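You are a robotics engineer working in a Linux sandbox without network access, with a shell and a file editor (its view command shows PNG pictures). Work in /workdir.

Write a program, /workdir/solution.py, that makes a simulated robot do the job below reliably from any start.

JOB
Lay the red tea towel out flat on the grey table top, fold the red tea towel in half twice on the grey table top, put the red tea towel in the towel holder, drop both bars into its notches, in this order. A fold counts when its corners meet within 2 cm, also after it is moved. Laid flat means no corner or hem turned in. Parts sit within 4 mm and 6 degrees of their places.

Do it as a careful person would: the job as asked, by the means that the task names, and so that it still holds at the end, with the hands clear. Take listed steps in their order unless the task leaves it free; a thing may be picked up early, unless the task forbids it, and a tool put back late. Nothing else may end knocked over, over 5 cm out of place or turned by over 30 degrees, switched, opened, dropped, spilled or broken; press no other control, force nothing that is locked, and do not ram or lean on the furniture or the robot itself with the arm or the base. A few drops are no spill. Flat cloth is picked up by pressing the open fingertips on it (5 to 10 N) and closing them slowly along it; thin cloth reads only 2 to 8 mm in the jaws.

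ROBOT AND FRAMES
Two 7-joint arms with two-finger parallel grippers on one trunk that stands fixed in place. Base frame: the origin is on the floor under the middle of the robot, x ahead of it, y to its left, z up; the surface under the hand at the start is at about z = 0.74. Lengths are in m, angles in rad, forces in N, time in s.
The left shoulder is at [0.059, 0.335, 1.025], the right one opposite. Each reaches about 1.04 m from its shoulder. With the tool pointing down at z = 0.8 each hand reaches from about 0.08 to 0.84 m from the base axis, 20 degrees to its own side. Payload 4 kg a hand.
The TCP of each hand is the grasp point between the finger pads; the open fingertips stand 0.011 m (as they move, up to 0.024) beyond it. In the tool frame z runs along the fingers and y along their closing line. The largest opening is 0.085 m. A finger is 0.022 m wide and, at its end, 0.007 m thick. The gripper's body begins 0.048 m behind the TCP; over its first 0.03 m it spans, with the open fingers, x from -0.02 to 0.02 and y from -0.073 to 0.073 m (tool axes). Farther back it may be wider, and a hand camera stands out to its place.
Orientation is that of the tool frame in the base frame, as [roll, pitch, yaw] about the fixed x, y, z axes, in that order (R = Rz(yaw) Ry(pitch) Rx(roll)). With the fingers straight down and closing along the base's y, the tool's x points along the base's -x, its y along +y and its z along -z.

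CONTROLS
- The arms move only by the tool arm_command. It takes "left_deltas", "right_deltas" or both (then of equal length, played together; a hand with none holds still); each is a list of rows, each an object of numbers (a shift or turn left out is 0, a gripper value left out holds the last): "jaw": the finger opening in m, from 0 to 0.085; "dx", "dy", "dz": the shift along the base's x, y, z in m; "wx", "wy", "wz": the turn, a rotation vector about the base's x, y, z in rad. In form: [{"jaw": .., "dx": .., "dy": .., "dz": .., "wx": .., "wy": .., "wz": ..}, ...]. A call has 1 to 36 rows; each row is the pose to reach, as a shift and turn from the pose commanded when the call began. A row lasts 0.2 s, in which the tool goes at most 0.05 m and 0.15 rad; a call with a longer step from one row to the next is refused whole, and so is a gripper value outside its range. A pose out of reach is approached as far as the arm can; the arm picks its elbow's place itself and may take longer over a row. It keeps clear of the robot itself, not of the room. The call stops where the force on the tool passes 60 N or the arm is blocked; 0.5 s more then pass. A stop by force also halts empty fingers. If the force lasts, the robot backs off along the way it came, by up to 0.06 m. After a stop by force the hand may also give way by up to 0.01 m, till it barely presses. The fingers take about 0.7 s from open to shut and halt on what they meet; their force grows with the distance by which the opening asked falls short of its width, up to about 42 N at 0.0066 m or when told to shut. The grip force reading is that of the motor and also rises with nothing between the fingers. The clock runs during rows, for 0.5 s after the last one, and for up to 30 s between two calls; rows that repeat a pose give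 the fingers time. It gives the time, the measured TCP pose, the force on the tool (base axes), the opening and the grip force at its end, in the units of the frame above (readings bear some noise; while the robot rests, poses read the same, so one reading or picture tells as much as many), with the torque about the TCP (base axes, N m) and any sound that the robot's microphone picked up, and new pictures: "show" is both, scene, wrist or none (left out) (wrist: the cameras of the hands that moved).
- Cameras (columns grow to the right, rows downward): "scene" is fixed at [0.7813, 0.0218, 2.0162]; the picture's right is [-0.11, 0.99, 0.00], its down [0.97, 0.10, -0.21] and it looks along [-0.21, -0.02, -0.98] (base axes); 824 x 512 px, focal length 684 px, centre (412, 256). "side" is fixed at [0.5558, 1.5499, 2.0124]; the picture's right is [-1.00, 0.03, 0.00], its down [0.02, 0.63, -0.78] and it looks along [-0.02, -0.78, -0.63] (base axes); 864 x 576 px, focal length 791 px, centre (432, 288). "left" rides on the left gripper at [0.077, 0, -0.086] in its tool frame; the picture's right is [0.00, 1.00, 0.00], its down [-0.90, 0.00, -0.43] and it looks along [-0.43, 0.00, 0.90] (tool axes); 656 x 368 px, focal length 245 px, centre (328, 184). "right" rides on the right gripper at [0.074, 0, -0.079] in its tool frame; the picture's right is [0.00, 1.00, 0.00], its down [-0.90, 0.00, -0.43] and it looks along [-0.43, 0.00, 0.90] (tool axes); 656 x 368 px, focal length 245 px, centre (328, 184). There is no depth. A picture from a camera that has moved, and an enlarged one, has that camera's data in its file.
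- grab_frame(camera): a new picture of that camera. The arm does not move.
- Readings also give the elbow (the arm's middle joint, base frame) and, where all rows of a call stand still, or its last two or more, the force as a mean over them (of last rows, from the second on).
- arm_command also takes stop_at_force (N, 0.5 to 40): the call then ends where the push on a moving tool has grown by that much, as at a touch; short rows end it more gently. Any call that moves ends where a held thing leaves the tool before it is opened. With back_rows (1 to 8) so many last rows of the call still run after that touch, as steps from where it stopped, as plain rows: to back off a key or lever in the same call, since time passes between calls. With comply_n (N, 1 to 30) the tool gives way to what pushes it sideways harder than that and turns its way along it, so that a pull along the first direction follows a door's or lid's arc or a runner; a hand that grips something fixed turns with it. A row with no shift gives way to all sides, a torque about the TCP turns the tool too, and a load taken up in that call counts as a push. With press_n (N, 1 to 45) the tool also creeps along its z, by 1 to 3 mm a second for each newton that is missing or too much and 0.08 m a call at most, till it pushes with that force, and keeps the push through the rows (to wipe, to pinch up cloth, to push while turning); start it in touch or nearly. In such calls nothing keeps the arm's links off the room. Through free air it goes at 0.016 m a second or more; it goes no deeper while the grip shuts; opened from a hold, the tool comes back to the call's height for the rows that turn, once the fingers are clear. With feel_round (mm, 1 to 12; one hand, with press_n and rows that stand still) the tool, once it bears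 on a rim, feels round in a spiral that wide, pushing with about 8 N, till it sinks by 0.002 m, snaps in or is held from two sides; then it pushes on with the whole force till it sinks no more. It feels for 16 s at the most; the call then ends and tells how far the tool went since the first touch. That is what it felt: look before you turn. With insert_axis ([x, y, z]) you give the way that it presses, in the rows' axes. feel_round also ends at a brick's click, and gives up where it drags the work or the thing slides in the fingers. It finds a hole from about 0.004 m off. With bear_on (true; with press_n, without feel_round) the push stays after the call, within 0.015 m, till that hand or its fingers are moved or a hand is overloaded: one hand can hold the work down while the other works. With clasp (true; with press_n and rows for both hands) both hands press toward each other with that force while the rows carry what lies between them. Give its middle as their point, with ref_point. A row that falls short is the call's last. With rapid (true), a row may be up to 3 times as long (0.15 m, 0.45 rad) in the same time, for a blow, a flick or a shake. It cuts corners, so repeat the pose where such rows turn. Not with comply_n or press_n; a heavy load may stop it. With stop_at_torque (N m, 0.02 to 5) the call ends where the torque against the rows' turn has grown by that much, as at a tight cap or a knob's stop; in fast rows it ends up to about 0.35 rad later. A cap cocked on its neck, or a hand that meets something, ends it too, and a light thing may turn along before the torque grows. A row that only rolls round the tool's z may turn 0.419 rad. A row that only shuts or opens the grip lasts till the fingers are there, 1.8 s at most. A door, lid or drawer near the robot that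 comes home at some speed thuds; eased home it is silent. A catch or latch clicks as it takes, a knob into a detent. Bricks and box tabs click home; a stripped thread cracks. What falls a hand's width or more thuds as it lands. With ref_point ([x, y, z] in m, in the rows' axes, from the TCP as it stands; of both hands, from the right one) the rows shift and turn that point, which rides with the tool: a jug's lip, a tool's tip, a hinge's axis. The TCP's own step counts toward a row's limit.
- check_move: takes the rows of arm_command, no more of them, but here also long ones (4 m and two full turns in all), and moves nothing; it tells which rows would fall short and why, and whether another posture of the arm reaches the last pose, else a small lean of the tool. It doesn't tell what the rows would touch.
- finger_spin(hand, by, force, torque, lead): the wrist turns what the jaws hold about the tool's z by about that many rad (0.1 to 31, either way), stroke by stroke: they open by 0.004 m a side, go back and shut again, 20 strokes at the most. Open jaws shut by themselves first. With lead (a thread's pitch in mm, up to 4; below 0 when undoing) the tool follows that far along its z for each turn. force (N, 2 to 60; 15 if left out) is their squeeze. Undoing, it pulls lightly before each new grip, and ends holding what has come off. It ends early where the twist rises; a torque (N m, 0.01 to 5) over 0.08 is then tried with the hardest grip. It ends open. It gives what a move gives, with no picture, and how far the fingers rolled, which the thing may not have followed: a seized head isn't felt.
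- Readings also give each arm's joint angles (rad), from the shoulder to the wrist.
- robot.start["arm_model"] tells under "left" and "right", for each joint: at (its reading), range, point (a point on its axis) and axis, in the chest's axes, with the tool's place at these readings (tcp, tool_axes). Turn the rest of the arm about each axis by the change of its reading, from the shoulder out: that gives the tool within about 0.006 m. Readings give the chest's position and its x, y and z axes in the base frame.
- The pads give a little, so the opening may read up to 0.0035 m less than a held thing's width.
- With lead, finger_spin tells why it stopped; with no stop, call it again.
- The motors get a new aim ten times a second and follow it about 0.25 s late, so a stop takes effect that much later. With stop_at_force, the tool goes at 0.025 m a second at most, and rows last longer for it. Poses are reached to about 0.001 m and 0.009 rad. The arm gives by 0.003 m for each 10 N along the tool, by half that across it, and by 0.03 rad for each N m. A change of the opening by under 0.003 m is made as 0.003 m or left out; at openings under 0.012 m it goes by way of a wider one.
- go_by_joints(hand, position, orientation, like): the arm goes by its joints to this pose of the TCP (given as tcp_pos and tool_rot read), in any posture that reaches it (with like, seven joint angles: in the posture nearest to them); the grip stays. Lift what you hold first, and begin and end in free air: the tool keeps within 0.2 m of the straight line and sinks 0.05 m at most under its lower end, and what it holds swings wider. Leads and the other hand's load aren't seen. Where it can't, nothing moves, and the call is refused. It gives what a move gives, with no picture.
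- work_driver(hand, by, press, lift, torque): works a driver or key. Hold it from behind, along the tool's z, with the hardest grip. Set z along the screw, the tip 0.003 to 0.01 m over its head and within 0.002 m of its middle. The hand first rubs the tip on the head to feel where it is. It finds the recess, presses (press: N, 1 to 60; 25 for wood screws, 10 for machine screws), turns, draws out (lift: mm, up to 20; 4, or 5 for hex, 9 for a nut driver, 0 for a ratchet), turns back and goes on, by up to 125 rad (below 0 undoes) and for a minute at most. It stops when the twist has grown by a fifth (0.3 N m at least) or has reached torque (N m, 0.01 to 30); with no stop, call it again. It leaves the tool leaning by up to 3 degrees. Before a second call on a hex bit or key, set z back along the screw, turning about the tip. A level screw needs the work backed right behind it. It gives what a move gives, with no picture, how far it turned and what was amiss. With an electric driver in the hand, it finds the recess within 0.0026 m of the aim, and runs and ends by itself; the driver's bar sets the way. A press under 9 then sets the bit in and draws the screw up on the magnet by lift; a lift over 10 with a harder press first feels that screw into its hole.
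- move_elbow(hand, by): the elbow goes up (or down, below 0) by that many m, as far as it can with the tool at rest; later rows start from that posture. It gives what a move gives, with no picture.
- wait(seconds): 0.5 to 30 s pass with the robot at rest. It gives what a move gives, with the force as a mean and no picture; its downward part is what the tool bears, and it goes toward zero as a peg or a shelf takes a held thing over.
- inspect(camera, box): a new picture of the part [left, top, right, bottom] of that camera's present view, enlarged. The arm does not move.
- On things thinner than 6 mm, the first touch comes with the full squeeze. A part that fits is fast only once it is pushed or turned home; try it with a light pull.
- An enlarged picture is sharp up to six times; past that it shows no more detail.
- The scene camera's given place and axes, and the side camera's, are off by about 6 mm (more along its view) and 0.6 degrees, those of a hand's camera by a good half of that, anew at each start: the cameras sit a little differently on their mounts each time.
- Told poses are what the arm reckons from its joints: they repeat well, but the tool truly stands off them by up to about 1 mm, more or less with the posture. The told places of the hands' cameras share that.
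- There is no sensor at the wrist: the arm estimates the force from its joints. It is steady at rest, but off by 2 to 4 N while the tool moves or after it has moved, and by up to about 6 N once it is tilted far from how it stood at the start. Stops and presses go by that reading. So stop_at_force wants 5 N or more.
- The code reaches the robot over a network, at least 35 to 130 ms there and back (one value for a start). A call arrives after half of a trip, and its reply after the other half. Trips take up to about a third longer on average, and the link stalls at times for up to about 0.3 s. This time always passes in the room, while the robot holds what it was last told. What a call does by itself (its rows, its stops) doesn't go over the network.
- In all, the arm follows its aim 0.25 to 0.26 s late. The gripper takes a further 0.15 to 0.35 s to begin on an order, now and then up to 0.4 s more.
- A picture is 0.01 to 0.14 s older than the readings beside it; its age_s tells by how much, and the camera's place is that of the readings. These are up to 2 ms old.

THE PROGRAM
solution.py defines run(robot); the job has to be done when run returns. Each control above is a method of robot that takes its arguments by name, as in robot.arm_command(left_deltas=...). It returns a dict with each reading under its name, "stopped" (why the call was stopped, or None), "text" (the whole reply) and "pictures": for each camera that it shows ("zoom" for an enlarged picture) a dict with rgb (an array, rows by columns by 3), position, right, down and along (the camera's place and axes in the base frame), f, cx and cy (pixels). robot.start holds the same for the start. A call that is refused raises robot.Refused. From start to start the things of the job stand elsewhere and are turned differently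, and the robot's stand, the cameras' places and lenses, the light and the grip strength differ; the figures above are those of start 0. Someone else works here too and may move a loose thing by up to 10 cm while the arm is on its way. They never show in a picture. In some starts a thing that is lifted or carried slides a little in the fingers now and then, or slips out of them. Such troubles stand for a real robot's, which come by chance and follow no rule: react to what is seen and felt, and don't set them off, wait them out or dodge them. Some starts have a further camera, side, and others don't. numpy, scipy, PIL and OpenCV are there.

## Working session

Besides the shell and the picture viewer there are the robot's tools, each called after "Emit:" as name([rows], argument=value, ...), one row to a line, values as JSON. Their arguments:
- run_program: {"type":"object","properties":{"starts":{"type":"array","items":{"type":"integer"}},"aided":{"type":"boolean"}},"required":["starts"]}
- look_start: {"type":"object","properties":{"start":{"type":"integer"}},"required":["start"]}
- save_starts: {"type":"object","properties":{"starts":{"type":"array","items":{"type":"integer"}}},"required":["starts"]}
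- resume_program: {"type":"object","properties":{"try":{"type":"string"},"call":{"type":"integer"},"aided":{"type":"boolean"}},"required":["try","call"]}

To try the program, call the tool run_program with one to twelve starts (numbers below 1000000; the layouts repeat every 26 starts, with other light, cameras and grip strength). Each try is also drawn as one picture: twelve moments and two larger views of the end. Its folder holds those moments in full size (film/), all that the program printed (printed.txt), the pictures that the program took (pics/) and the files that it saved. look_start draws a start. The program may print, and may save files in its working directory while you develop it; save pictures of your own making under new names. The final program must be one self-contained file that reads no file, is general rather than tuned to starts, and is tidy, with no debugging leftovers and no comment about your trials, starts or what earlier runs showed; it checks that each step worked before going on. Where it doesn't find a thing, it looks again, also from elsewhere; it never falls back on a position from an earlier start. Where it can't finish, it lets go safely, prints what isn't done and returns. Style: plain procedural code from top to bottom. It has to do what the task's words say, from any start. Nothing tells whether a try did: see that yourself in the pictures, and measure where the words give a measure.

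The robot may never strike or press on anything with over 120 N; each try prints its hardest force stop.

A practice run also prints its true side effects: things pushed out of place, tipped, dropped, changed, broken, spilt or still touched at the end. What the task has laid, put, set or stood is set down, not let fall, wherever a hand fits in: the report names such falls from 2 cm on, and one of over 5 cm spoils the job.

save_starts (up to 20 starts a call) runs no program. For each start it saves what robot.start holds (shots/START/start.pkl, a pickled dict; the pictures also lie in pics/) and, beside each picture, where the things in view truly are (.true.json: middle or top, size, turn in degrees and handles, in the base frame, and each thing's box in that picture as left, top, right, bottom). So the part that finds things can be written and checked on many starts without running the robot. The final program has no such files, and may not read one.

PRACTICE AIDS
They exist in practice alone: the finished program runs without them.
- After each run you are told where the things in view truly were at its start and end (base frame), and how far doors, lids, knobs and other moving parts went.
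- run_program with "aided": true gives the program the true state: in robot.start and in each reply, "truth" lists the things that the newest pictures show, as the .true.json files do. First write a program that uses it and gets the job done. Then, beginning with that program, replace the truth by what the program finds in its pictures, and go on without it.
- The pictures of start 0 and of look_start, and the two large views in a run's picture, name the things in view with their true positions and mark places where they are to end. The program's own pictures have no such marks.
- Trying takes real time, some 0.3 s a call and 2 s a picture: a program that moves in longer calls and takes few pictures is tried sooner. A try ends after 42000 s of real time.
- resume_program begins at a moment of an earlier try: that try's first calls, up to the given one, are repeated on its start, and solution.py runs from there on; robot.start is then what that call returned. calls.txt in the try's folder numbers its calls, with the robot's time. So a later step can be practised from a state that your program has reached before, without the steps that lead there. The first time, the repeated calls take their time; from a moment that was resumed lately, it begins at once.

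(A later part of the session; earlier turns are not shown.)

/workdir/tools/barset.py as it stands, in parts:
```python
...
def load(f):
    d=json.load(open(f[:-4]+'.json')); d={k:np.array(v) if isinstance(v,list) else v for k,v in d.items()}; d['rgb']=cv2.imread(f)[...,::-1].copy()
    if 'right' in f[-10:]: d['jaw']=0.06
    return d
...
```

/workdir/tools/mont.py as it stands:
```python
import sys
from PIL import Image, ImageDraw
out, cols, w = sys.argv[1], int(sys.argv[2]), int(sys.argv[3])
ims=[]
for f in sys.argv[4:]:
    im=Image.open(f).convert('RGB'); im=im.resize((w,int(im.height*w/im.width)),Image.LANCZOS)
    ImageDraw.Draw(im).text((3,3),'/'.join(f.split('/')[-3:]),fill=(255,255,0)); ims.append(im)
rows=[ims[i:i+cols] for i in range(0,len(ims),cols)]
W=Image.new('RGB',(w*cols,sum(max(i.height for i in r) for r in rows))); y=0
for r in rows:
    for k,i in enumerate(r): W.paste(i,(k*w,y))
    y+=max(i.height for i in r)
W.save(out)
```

View /tmp/m.png

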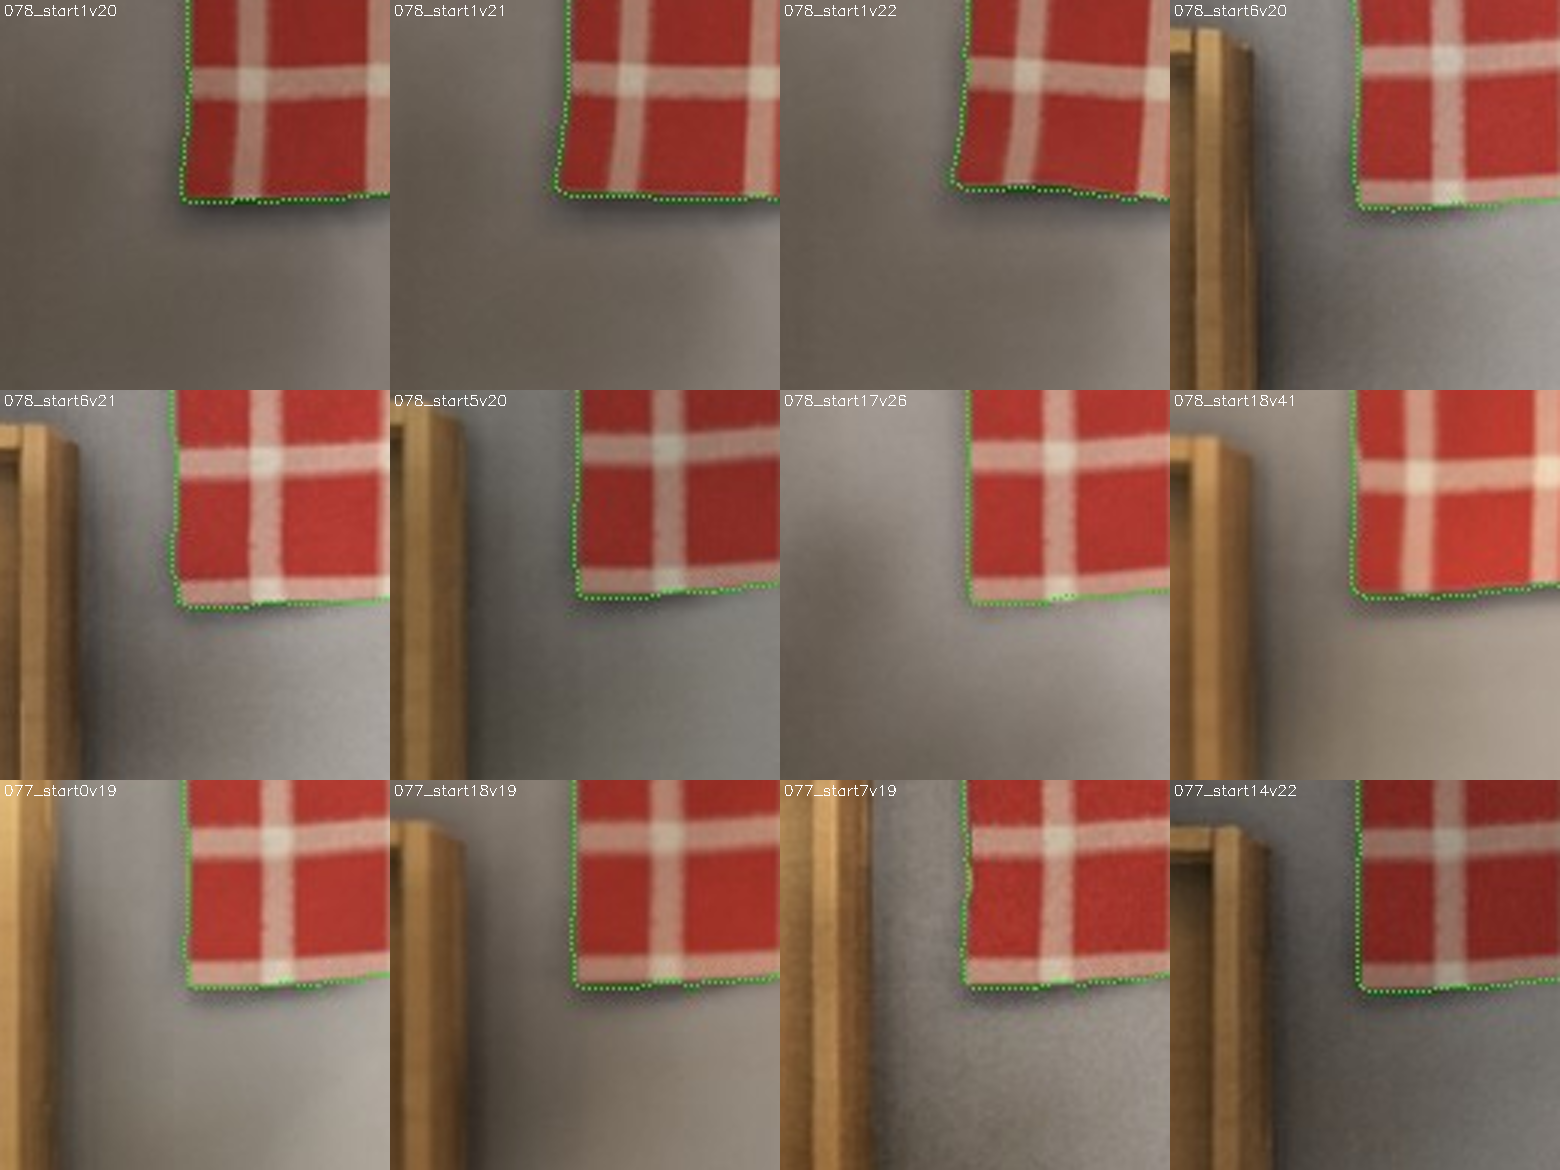

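```bash
cd /workdir; sed -n '/^IN/,$p' keep078/078_start5/log.txt | sed -e 's/F=\[[^]]*\]//g' | cut -c1-330 | head -70; ls keep078/078_start5 | grep -E 'bar|holder' | tr '\n' ' '; tail -25 keep078/078_start5/calls.txt | cut -c1-200; cat tools/barset.py
```

```text
IN
gaps [0.004, 0.001, 0.013, 0.008, 0.012, 0.009]
box [0.623, -0.272] -92.1 0.2475 0.1777 0.003 0.0033 [0.002, 0.004, 0.002, 0.004] [0.252, 0.184] free 1.0
[in] t=272.4 real=1913 l:[0.389, 0.64, 0.99] y180 w=0.0225  r:[0.605, -0.273, 0.954] y180 w=0.0853 
       [[0.54, -0.149, 0.761], [0.541, -0.149, 0.757], [0.544, -0.148, 0.75], [0.545, -0.148, 0.749]] 0.25 0.765 
SIDES second fold [0.247, 0.179] len l/r [0.001, 0.002] br behind/ahead [0.004, -0.003] [0.004, 0.001, 0.013, 0.008, 0.012, 0.009] [[0.54, -0.149, 0.761], [0.541, -0.149, 0.757], [0.544, -0.148, 0.75], [0.545, -0.148, 0.749]]
STACK top short [0.002, 0.0] weave 0.596
holder [0.616, -0.276, 0.0, 0.0] [0.6161, -0.2736, -0.0017, -0.0023] ('holder', 112, 112, 1e-05) [([0.618, -0.274, 0.77], -90.0, 0)]
seated [] taken []
bars at (-0.2, 0.0) [[0.392, -0.24, 1.536, 0.0], [0.444, -0.28, 1.571, 0.0]]
bar [0.392, -0.24, 1.536, 0.0] [0.3901, -0.2416, 1.5407, -0.0014] ('bar', 44, 44, 0.00023) [([0.394, -0.242, 0.751], 178.0, 0), ([0.445, -0.279, 0.751], 179.0, 0)]
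plan 4.6823 3.1399 0.0 0.0
   off right 0.0765 stopped in row 13 (right hand): the held thing left the tool []
again: stopped in row 13 (right hand): the held thing left the tool; the comm
holder [0.616, -0.272, 0.0, 0.0] [0.6163, -0.2731, -0.0017, -0.0023] ('holder', 107, 112, 1e-05) [([0.618, -0.274, 0.77], -90.0, 0)]
seated [] taken []
bars at (-0.2, 0.0) [[0.444, -0.28, 1.571, 0.02], [0.468, -0.264, 0.559, 0.02]]
bar [0.444, -0.276, 1.571, 0.02] [0.4417, -0.2794, 1.5536, -0.0014] ('bar', 41, 44, 1e-05) [([0.475, -0.262, 0.777], -59.0, 174), ([0.445, -0.279, 0.751], 179.0, 0)]
plan 4.6952 3.1399 0.0 0.0
   elbow right -0.192 0.2425 0.222 2.8 None
   off right 0.0176 stopped in row 14 (right hand): the force on the tool passed []
again: stopped in row 14 (right hand): the force on the tool passed its limit
holder [0.616, -0.276, 0.0, 0.0] [0.6161, -0.2732, -0.0015, -0.0023] ('holder', 107, 112, 1e-05) [([0.618, -0.274, 0.77], -90.0, 0)]
seated [] taken []
bars at (-0.2, 0.0) [[0.444, -0.28, 1.571, 0.02], [0.468, -0.264, 0.559, 0.02]]
bar [0.444, -0.276, 1.571, 0.02] [0.4418, -0.2794, 1.5499, -0.0018] ('bar', 41, 44, 6e-05) [([0.475, -0.262, 0.777], -59.0, 174), ([0.445, -0.279, 0.751], 179.0, 0)]
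plan 4.6915 3.1401 0.0 0.0
   off right 0.0175  []
   off right 0.0401 stopped in row 2 (right hand): the force on the tool changed []
again: the fingers met something beside the bar
holder [0.616, -0.276, 0.0, 0.0] [0.6163, -0.2731, -0.001, -0.0019] ('holder', 107, 112, 1e-05) [([0.618, -0.274, 0.77], -90.0, 0)]
seated [] taken []
bars at (-0.2, 0.0) [[0.444, -0.284, 1.536, 0.0], [0.464, -0.268, 0.559, 0.0]]
bar [0.444, -0.28, 1.571, 0.0] [0.4435, -0.2792, 1.5544, -0.0015] ('bar', 41, 44, 3e-05) [([0.476, -0.262, 0.777], -58.0, 173), ([0.447, -0.279, 0.751], 179.0, 0)]
plan 4.696 3.1406 0.0 0.0
   off right 0.0184 stopped in row 14 (right hand): the held thing left the tool []
again: stopped in row 14 (right hand): the held thing left the tool; the comm
holder [0.616, -0.276, 0.0, 0.0] [0.6161, -0.273, -0.0018, -0.0021] ('holder', 107, 112, 4e-05) [([0.618, -0.274, 0.77], -90.0, 0)]
seated [] taken []
bars at (-0.2, 0.0) [[0.444, -0.28, 1.571, 0.0], [0.468, -0.264, 0.559, 0.0]]
bar [0.444, -0.284, 1.571, 0.0] [0.4446, -0.2793, 1.5559, -0.0011] ('bar', 41, 44, 2e-05) [([0.477, -0.261, 0.777], -58.0, 173), ([0.448, -0.279, 0.751], 179.0, 0)]
plan 4.6975 3.1398 0.0 0.0
   off right 0.0173  []
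   off right 0.0417 stopped in row 1 (right hand): the force on the tool changed []
again: the fingers met something beside the bar
holder [0.616, -0.276, 0.0, 0.0] [0.6161, -0.2732, -0.002, -0.0023] ('holder', 107, 112, 1e-05) [([0.618, -0.274, 0.77], -90.0, 0)]
seated [] taken [1]
bars at (-0.2, 0.0) [[0.448, -0.28, 1.571, 0.02], [0.468, -0.264, 0.559, 0.0]]
bar [0.444, -0.28, 1.571, 0.0] [0.4446, -0.2791, 1.5582, -0.0017] ('bar', 42, 44, 2e-05) [([0.476, -0.261, 0.777], -58.0, 173), ([0.448, -0.279, 0.751], 179.0, 0)]
plan 4.6998 3.1396 0.0 0.0
   off right 0.0183  []
   off right 0.0404 stopped in row 2 (right hand): the force on the tool changed []
again: the fingers met something beside the bar
holder [0.616, -0.276, 0.0, 0.0] [0.6163, -0.2731, -0.0018, -0.0022] ('holder', 108, 112, 2e-05) [([0.618, -0.274, 0.77], -90.0, 0)]
seated [] taken []
bars at (-0.2, 0.0) [[0.448, -0.28, 1.571, 0.0], [0.464, -0.264, 0.593, 0.0]]
bar [0.444, -0.28, 1.571, 0.0] [0.4457, -0.2789, 1.5593, -0.0013] ('bar', 42, 44, 1e-05) [([0.476, -0.26, 0.777], -57.0, 173), ([0.449, -0.279, 0.751], 179.0, 0)]
plan 4.7009 3.1397 0.0 0.0
   off right 0.0172 stopped in row 14 (right hand): the force on the tool passed []
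again: stopped in row 14 (right hand): the force on the tool passed its limit
holder [0.616, -0.276, 0.0, 0.0] [0.6163, -0.2731, -0.0026, -0.0021] ('holder', 107, 112, 1e-05) [([0.618, -0.274, 0.77], -90.0, 0)]
seated [] taken []
bars at (-0.2, 0.0) [[0.448, -0.28, 1.571, 0.0], [0.472, -0.264, 0.593, 0.0]]
bar [0.452, -0.276, 1.571, 0.02] [0.4481, -0.279, 1.564, -0.0013] ('bar', 42, 44, 4e-05) [([0.482, -0.259, 0.778], -57.0, 173), ([0.451, -0.279, 0.751], 180.0, 0)]
plan 4.7056 3.139 0.0 0.0
   elbow right -0.126 0.2991 0.271 2.6 None
   off right 0.0184 stopped in row 14 (right hand): the held thing left the tool []
again: stopped in row 14 (right hand): the held thing left the tool; the comm
TROUBLE the bars are not both in their notches
   elbow left 0.719 0.0405 0.052 2.6 None
v23_holder.jpg v23_holder.pkl v27_holder.jpg v27_holder.pkl v28_bar.jpg v28_bar.pkl v29_holder.jpg v29_holder.pkl v30_bar.jpg v30_bar.pkl v31_holder.jpg v31_holder.pkl v32_bar.jpg v32_bar.pkl v33_holder.jpg v33_holder.pkl v34_bar.jpg v34_bar.pkl v35_holder.jpg v35_holder.pkl v36_bar.jpg v36_bar.pkl v37_holder.jpg v37_holder.pkl v38_bar.jpg v38_bar.pkl v39_holder.jpg v39_holder.pkl v40_bar.jpg v40_bar.pkl v41_holder.jpg v41_holder.pkl v42_bar.jpg v42_bar.pkl 149 365.3 s arm_command
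150 365.9 s inspect
151 370.2 s arm_command
152 371.2 s arm_command
153 373.1 s arm_command
154 374.3 s arm_command
155 377.5 s arm_command
156 377.7 s inspect
157 379.8 s arm_command
158 382.0 s arm_command
159 382.6 s inspect
160 387.2 s arm_command
161 388.6 s arm_command
162 389.8 s arm_command
163 393.0 s arm_command
164 393.2 s inspect
165 395.2 s arm_command
166 397.5 s arm_command
167 398.1 s inspect
168 400.1 s go_by_joints
169 404.8 s arm_command
170 406.2 s arm_command
171 408.0 s arm_command
172 410.6 s go_by_joints
173 411.9 s arm_command
import json,glob,ast,re,pickle,sys
for f in ('core','find','cloth','fold','bars','main','dev'): exec(open(f'/workdir/{f}.py').read())
def log(*a): pass
def load(f):
    d=json.load(open(f[:-4]+'.json')); d={k:np.array(v) if isinstance(v,list) else v for k,v in d.items()}; d['rgb']=cv2.imread(f)[...,::-1].copy()
    if 'right' in f[-10:]: d['jaw']=0.06
    return d
def context(run):
    lines=open(run+'/log.txt').read().split('\n'); z=[l for l in lines if l.startswith('zone')][0]
    S['table']=ast.literal_eval(z[5:z.index('}')+1]); S['holder']=np.array(ast.literal_eval(z[z.index('}')+2:z.index(']')+1])); S['wall']=S['table']['left']-TABLE[1]
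    m=[np.array(ast.literal_eval(l[6:l.index(']')+1])) for l in lines if l.startswith('mount')]
    if m: S['mount']=dict(zip(HANDS,m))
    return lines
def pic(f):
    p=load(f); h='right' if 'right' in f[-10:] else 'left' if 'left' in f[-10:] else None
    return {**remounted(p,S['mount'][h]),'jaw':0.06} if h else p
```

```bash
cd /workdir; python3 tools/mont.py /tmp/m.png 2 780 keep078/078_start5/v27_holder.jpg keep078/078_start5/v28_bar.jpg keep078/078_start5/v29_holder.jpg keep078/078_start5/v30_bar.jpg; python3 - <<'E'
import pickle
TR=pickle.load(open('keep078/078_start5/joints.pkl','rb'))
for rows,opt,n in TR:
    if 272<n['time_s']<296:
        r=rows.get('right_deltas',[])
        print(n['time_s'],len(r),opt,[round(x,3) for x in n['right_tcp_pos']],[round(x,2) for x in n['right_tool_rot']],{k:round(v,3) for k,v in r[-1].items()} if r else '')
E
```

```text
272.4 5 {'show': 'wrist'} [0.605, -0.273, 0.978] [3.14, -0.0, 0.0] {'dx': -0.014, 'dy': 0.107, 'dz': 0.113, 'wx': 0.001, 'wy': 0.002, 'wz': -0.029, 'jaw': 0.085}
274.0 4 {'show': 'wrist'} [0.637, -0.273, 1.097] [-3.14, 0.0, -0.0] {'dx': 0.032, 'dy': -0.0, 'dz': 0.119, 'wx': 0.002, 'wy': 0.002, 'wz': -0.003, 'jaw': 0.085}
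276.3 7 {'show': 'wrist'} [0.407, -0.274, 1.056] [3.14, -0.0, -0.0] {'dx': -0.229, 'dy': -0.001, 'dz': -0.04, 'wx': -0.004, 'wy': -0.002, 'wz': 0.003, 'jaw': 0.05}
278.6 5 {'show': 'wrist'} [0.341, -0.238, 0.897] [-3.14, 0.0, -0.03] {'dx': -0.067, 'dy': 0.036, 'dz': -0.159, 'wx': 0.005, 'wy': 0.001, 'wz': -0.031, 'jaw': 0.05}
282.7 14 {} [0.391, -0.241, 0.792] [-3.14, -0.0, 1.54] {'dx': 0.049, 'dy': -0.004, 'dz': -0.105, 'wx': -0.001, 'wy': -0.007, 'wz': 1.567, 'jaw': 0.026}
284.8 7 {'stop_at_force': 6} [0.39, -0.242, 0.767] [-3.14, -0.0, 1.54] {'dx': -0.001, 'dy': -0.0, 'dz': -0.025, 'wx': -0.002, 'wy': 0.0, 'wz': 0.005, 'jaw': 0.026}
286.8 4 {} [0.39, -0.242, 0.767] [-3.14, -0.0, 1.54] {'dx': -0.0, 'dy': 0.0, 'dz': 0.0, 'wx': -0.0, 'wy': -0.0, 'wz': -0.0, 'jaw': 0.0}
289.8 16 {} [0.546, -0.312, 0.857] [-3.14, 0.01, 0.47] {'dx': 0.226, 'dy': -0.101, 'dz': 0.09, 'wx': -0.002, 'wy': 0.001, 'wz': -1.545, 'jaw': 0.0}
291.8 4 {} [0.546, -0.312, 0.857] [-3.14, 0.01, 0.47] {'dx': -0.0, 'dy': -0.0, 'dz': 0.0, 'wx': 0.0, 'wy': -0.0, 'wz': 0.0, 'jaw': 0.026}
292.8 2 {} [0.546, -0.312, 0.904] [-3.14, 0.01, 0.47] {'dx': -0.0, 'dy': -0.0, 'dz': 0.047, 'wx': 0.0, 'wy': -0.0, 'wz': 0.0, 'jaw': 0.026}
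294.6 6 {'show': 'wrist'} [0.637, -0.273, 1.097] [3.14, 0.0, -0.0] {'dx': 0.091, 'dy': 0.039, 'dz': 0.193, 'wx': -0.0, 'wy': -0.005, 'wz': -0.469, 'jaw': 0.085}
```

View /tmp/m.png

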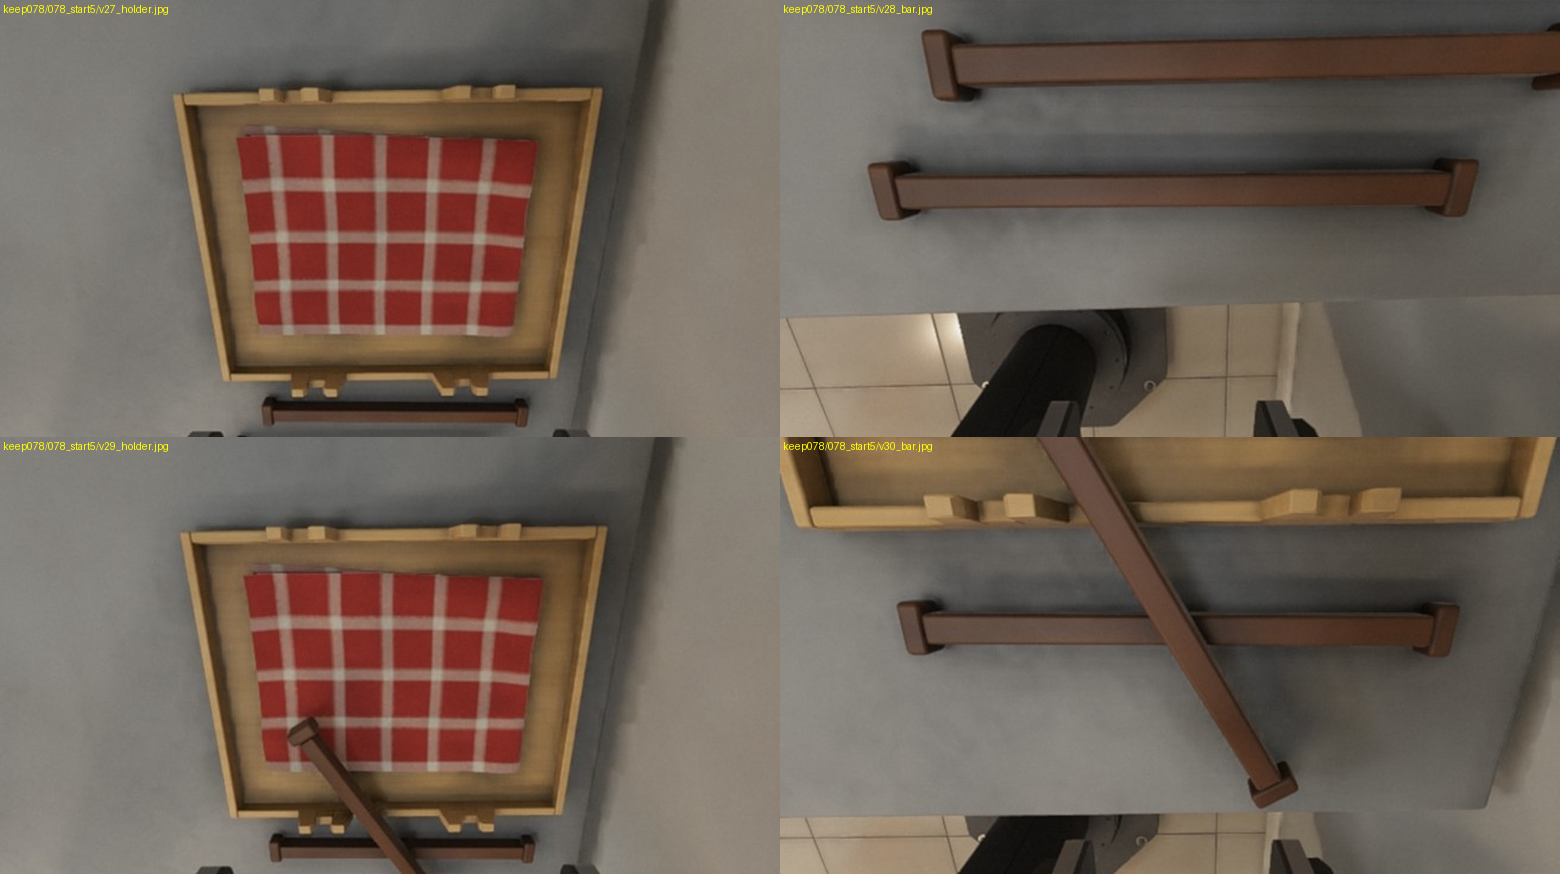

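```bash
cd /workdir; cp bars.py tools/bars_078.py; cp cloth.py tools/cloth_078.py; cp fold.py tools/fold_078.py; cp main.py tools/main_078.py; cp find.py tools/find_078.py; cp dev.py tools/dev_078.py; cat tools/ed.py; cat tools/build.py; cat tools/fake.py | head -150
```

```text
def sub(path, old, new, count=1):
    s=open(path).read(); assert s.count(old)>=1,(path,old); s=s.replace(old,new) if count==0 else s.replace(old,new,count); open(path,'w').write(s)
def between(path,a,b,new):
    s=open(path).read(); i=s.index(a); j=s.index(b,i); open(path,'w').write(s[:i]+new+s[j:])
import sys
src=''.join(open(f'/workdir/{f}.py').read().rstrip('\n')+'\n\n\n' for f in ('core','find','cloth','fold','bars','main','dev'))
open('/workdir/solution.py','w').write(src.rstrip('\n')+'\n')
# kinematic dry run (least-change IK) of the fold / carry / look / bar motions for all table places
import pickle,sys
for f in ('core','find','cloth','fold','bars','main','dev','exp'): exec(open(f'/workdir/{f}.py').read())
L=[]
def log(*a): L.append(a)
def st(*a): pass
def gaps(): return ''
def trace(*a): pass
def keep(*a): pass
def jw(*a): pass
def edge_middle(box,way,reach): return box['middle']+way*reach
def dump(*a): pass
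def watch(*a): pass
def close_look(aims,find):
    look({h: {**over(h, t["point"] + 0.02 * t["inward"], yaw, 0.225, 0.24), "jaw": 0.07} for h, (t, yaw) in aims.items()}); return {h:t for h,(t,y) in aims.items()}
class Fake:
    class Refused(Exception): pass
    def __init__(s,start):
        s.q={h:np.array(start[h+'_joint angles'],float) for h in HANDS}; s.t=0; s.stat={}; s.jaw=dict.fromkeys(HANDS,0.085); s.grip=0.004
    def rep(s):
        d={'stopped':None,'text':'','time_s':s.t,'chest position':[0,0,1.025],'pictures':{h:{'position':np.zeros(3),'right':UP,'down':UP,'along':UP,'rgb':0} for h in HANDS}}
        for h in HANDS:
            p,ax,_=arm_at(h,s.q[h]); d.update({h+'_tcp_pos':p[-1],h+'_tool_rot':Rotation.from_matrix(ax).as_euler('xyz'),h+'_width':max(s.grip,s.jaw[h]),h+'_joint angles':s.q[h].tolist()})
        return d
    def grab_frame(s,camera): return s.rep()
    def tally(s):
        x=s.stat; x['gap']=min(x.get('gap',9),clearance(s.q)); x['wall']=min(x.get('wall',9),wall_gap('right',[s.q['right']]))
        for h in HANDS:
            lo,hi=np.transpose(S['arms'][h]['range']); room=np.minimum(s.q[h]-lo,hi-s.q[h])
            if room.min()<x.get('room',(9,))[0]: x['room']=(room.min(),h[0]+str(room.argmin()+1))
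    def go_by_joints(s,hand,position,orientation,like):
        dev=norm(arm_at(hand,(s.q[hand]+like)/2)[0][-1]-position); s.stat['dev']=max(s.stat.get('dev',0),dev*(1 if holds(hand) else 0.3)); s.q[hand]=np.array(like); s.stat['n']=s.stat.get('n',0)+1; s.t+=2; s.tally(); return s.rep()
    def arm_command(s,**k):
        hs=[h for h in HANDS if h+'_deltas' in k]; base={h:arm_at(h,s.q[h]) for h in hs}; prev={h:np.zeros(6) for h in hs}; n=len(k[hs[0]+'_deltas']); assert 1<=n<=36
        for i in range(n):
            for h in hs:
                row=k[h+'_deltas'][i]; v=np.array([row[x] for x in ('dx','dy','dz','wx','wy','wz')]); s.jaw[h]=row.get('jaw',s.jaw[h]); assert 0<=s.jaw[h]<=0.085
                assert norm(v[:3]-prev[h][:3])<=0.05 and norm(turn_vector(turn(v[3:])@turn(prev[h][3:]).T))<=0.15,(v,prev); prev[h]=v
                for _ in range(3):
                    p,ax,J=arm_at(h,s.q[h]); e=np.r_[base[h][0][-1]+v[:3]-p[-1],turn_vector(turn(v[3:])@base[h][1]@ax.T)]
                    s.q[h]=s.q[h]+J.T@np.linalg.solve(J@J.T+1e-5*np.eye(6),e)
            s.tally()
        s.t+=0.2*n+0.5
        return s.rep()
def stage(name,fn,keep=False):
    r=None
    if not keep: S['robot'].stat={}
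    try: r=fn(); err=''
    except Retry as e: err='!!'+str(e)
    x=S['robot'].stat; room=x.get('room',(9,''))
    print(f" {name}:"+(f"g{x['gap']*1000:.0f}" if x.get('gap',9)<0.06 else '')+(f"w{x['wall']*1000:.0f}" if x.get('wall',9)<0.05 else '')+(f"[{room[1]} {room[0]:.2f}]" if room[0]<0.1 else '')+(f"e{x['n']}" if 'n' in x else '')+(f"d{x['dev']*1000:.0f}" if x.get('dev',0)>0.004 else '')+''.join('FLIP' for h in HANDS if abs(S['robot'].q[h][2])>1.4)+err,end='',flush=True); S['robot'].stat={}; return r
LAY={0:(.578,.026),1:(.678,-.424),4:(.578,-.374),5:(.678,.026),6:(.778,.026),7:(.578,-.174),9:(.728,-.324),10:(.728,-.024),13:(.628,-.024),15:(.678,-.074),17:(.578,-.274),11:(.778,-.224),8:(.628,-.224),14:(.778,-.124)}
def setup(i):
    tb=LAY[i]; start=pickle.load(open(f'/workdir/shots/{i}/start.pkl','rb')); S['arms']=start['arm_model']; S['now']=start
    for h in HANDS: S.pop(h,None)
    S['robot']=Fake(start); note(S['robot'].rep())
    for h in HANDS: read_hand(h)
    set_table(tb); S['holder']=np.array([tb[0]-.06,tb[1]-.3,0,0]); return tb
if __name__=='__main__':
  only=sys.argv[1].split(',') if len(sys.argv)>1 else None
  for kv in sys.argv[2:]: P[kv.split('=')[0]]=float(kv.split('=')[1])
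  want=lambda k: only is None or k in only
  for i in LAY:
    tb=setup(i); T=S['table']; print(tb,end='')
    stage('sv',survey_pictures); m=np.array([T['front']+SHORT/2,T['middle']])
    ends={h:dict(point=np.array([T['front']-.02,T['middle']+k*.245]),inward=unit([1,-k]),clean=False) for h,k in SIDE.items()}; fars={h:dict(point=np.array([T['front']+.335,T['middle']+k*.245]),inward=unit([-1,-k]),clean=False) for h,k in SIDE.items()}
    if want('flat'):
      _zv,_ft=zone_view,find_tips
      zone_view=lambda *a:None; show=lambda *a,**k:None
      for holder in HANDS:
        def seq():
            global find_tips,zone_view
            move({OTHER[holder]: park(OTHER[holder], T['middle'])})
            take_tip(holder,dict(point=np.array([tb[0]-.1,T['middle']+.05*SIDE[holder]]),inward=along(1.0+i),clean=True))
            y=np.clip(0.0,T['middle']-.15,T['middle']+.15)
            globals()['free_end']=lambda *a:dict(point=np.array([T['near']+.07,y]),inward=along(0.2*SIDE[holder]),clean=True)
            take_lowest(holder); zone_view=lambda *a:None
            lay_diagonal(); k=HANDS[i%2]; hand_over(OTHER[k])
            find_tips=lambda v:[dict(point=S[k]['tip'][:2]+[-.26,-SIDE[k]*.39],inward=unit([1,SIDE[k]*.2]),clean=True,angle=1.5,weave=1)]; zone_view=lambda *a:1
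            take_peak(OTHER[k]); zone_view=lambda *a:None
            span=stretch(.39,.38,LONG); draw_in(span,SHORT,T['front']+SHORT-.015,.014); let_go(); survey_pictures()
        stage('open'+holder[0],seq)
      zone_view,find_tips=_zv,_ft
      stage('cal',lambda:[look({h: over(h, m+[0,SIDE[h]*.16], side_yaw(h) + SIDE[h] * by, height, 0.2) for h in HANDS}) for by, height in ((0.0, 0.26), (math.pi / 2, 0.3), (math.pi, 0.26), (math.pi, 0.44), (math.pi / 2, 0.44))]+[survey_pictures(),look({h: over(h, m+[0,SIDE[h]*.2], side_yaw(h), 0.27, 0.2) for h in HANDS})])
      stage('hem',lambda:lay_from_hem(ends,0.0))
      for whole in (0,1):
        survey_pictures()
        for h,ls in strokes_for(None,[fars,ends],whole).items():
          t0=S['robot'].t; stage('sm'+h[0],lambda:smooth(h,ls,m)); print(f'({S["robot"].t-t0:.0f})',end='')
      def drop(hs):
        move(pair(T['near']+.08,.39,.38,yaw=math.pi,lean=(0,0),jaw=0.0))
        for h in hs: S[h]['jaw']=0.04
        put_down()
      stage('pd',lambda:[drop(x) for x in ([],['left'],['right'])])
    if want('fold'):
      middle_end=lambda b,h:b['middle']+SIDE[h]*b['way']*.246
      stage('f1',lambda:[survey_pictures(),first_fold(dict(middle=m,way=np.array([0,1.]),length=LONG,breadth=SHORT))])
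      m=np.array([T['front']+SHORT/4,strip_y()]); survey_pictures(); look({h: over(h, m+[0,SIDE[h]*.2], side_yaw(h), 0.27, 0.2) for h in HANDS})
      def see_stack(hand,middle,way,base=0.0):
        look({hand: {**over(hand, middle, math.pi + wrap(heading(way) - math.pi / 2, math.pi), 0.32, 0.2), "jaw": 0.085}}); return dict(middle=middle,way=way,length=.246,breadth=.178,view=0)
      edge_from=lambda *a:.123
      sp=dict(middle=m,way=along(math.pi/2+P.get('skew',0)),length=.494,breadth=.178,view=0)
      corner_near=lambda v,g,u,w:g; held_depth=lambda p,d:d; P['fake']=1
      cloth_view=lambda *a:1; show=lambda *a,**k:None
      _tf=take_flap if '_tf' not in globals() else _tf
      def take_flap(*a):
        d=_tf(*a); stage('K',lambda:0,keep=True); return d
      g=stage('f2',lambda:second_fold(sp))
      if g is not None:
        b=stage('lk',lambda:[look({'right':over('right',S['holder'][:2],math.pi,.44,.22)}),see_stack('right',g,np.array([0,-1.]))])
        stage('in',lambda:[into_holder(b[1]),log('END',S['right']['tip'][:2]-S['holder'][:2],S['right']['yaw']),see_stack('right',S['holder'][:2],np.array([0,-1.]))])
        print([(np.round(l[1],3).tolist(),round(math.degrees(l[2])-180)) for l in L if l[0]=='END'][-1:],end='')
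        def fb():
            look({"right": over("right", S['holder'][:2] + [0.0, 0.1], math.pi, 0.44, 0.22)}); move({"left": park("left", S["table"]["middle"])})
            pinch_ridge({'right':S['holder'][:2]},[0,1.],.05,.016); move({"right": {"tip": at(S['holder'][:2], 0.55)}}, speed=0.15); put_down()
        stage('fb',fb)
    if want('bars'):
      move({'left':park('left',T['middle'])}); S['robot'].grip=SHAFT; see_holder=lambda:(look({'right':over('right',S['holder'][:2],math.pi,.44,.22)}),(S['holder'],0))[1]
      for side,dx,dy,a in ((-1,-.17,0.05,1.5),(1,-.24,-0.01,1.65)):
        def seq():
            look({'right':{**over('right',S['holder'][:2],math.pi,.44,.22),'jaw':.085}}); look({"right": over("right", S['holder'][:2]-[.2,0], math.pi, 0.4)})
            bar=np.r_[S['holder'][:2]+[dx,dy],a,0]
            look({"right":over("right", bar[:2], math.pi + wrap(bar[2] + math.pi / 2, math.pi), 0.24, 0.1)})
            set_bar(bar,side); move({"right": [{"jaw": 0.026}, {}, {}, {}]}); rise(0.14)
        stage('bar',seq)
    print([l for l in L if 'winding' in l[0]][:2] or ''); L.clear()
```

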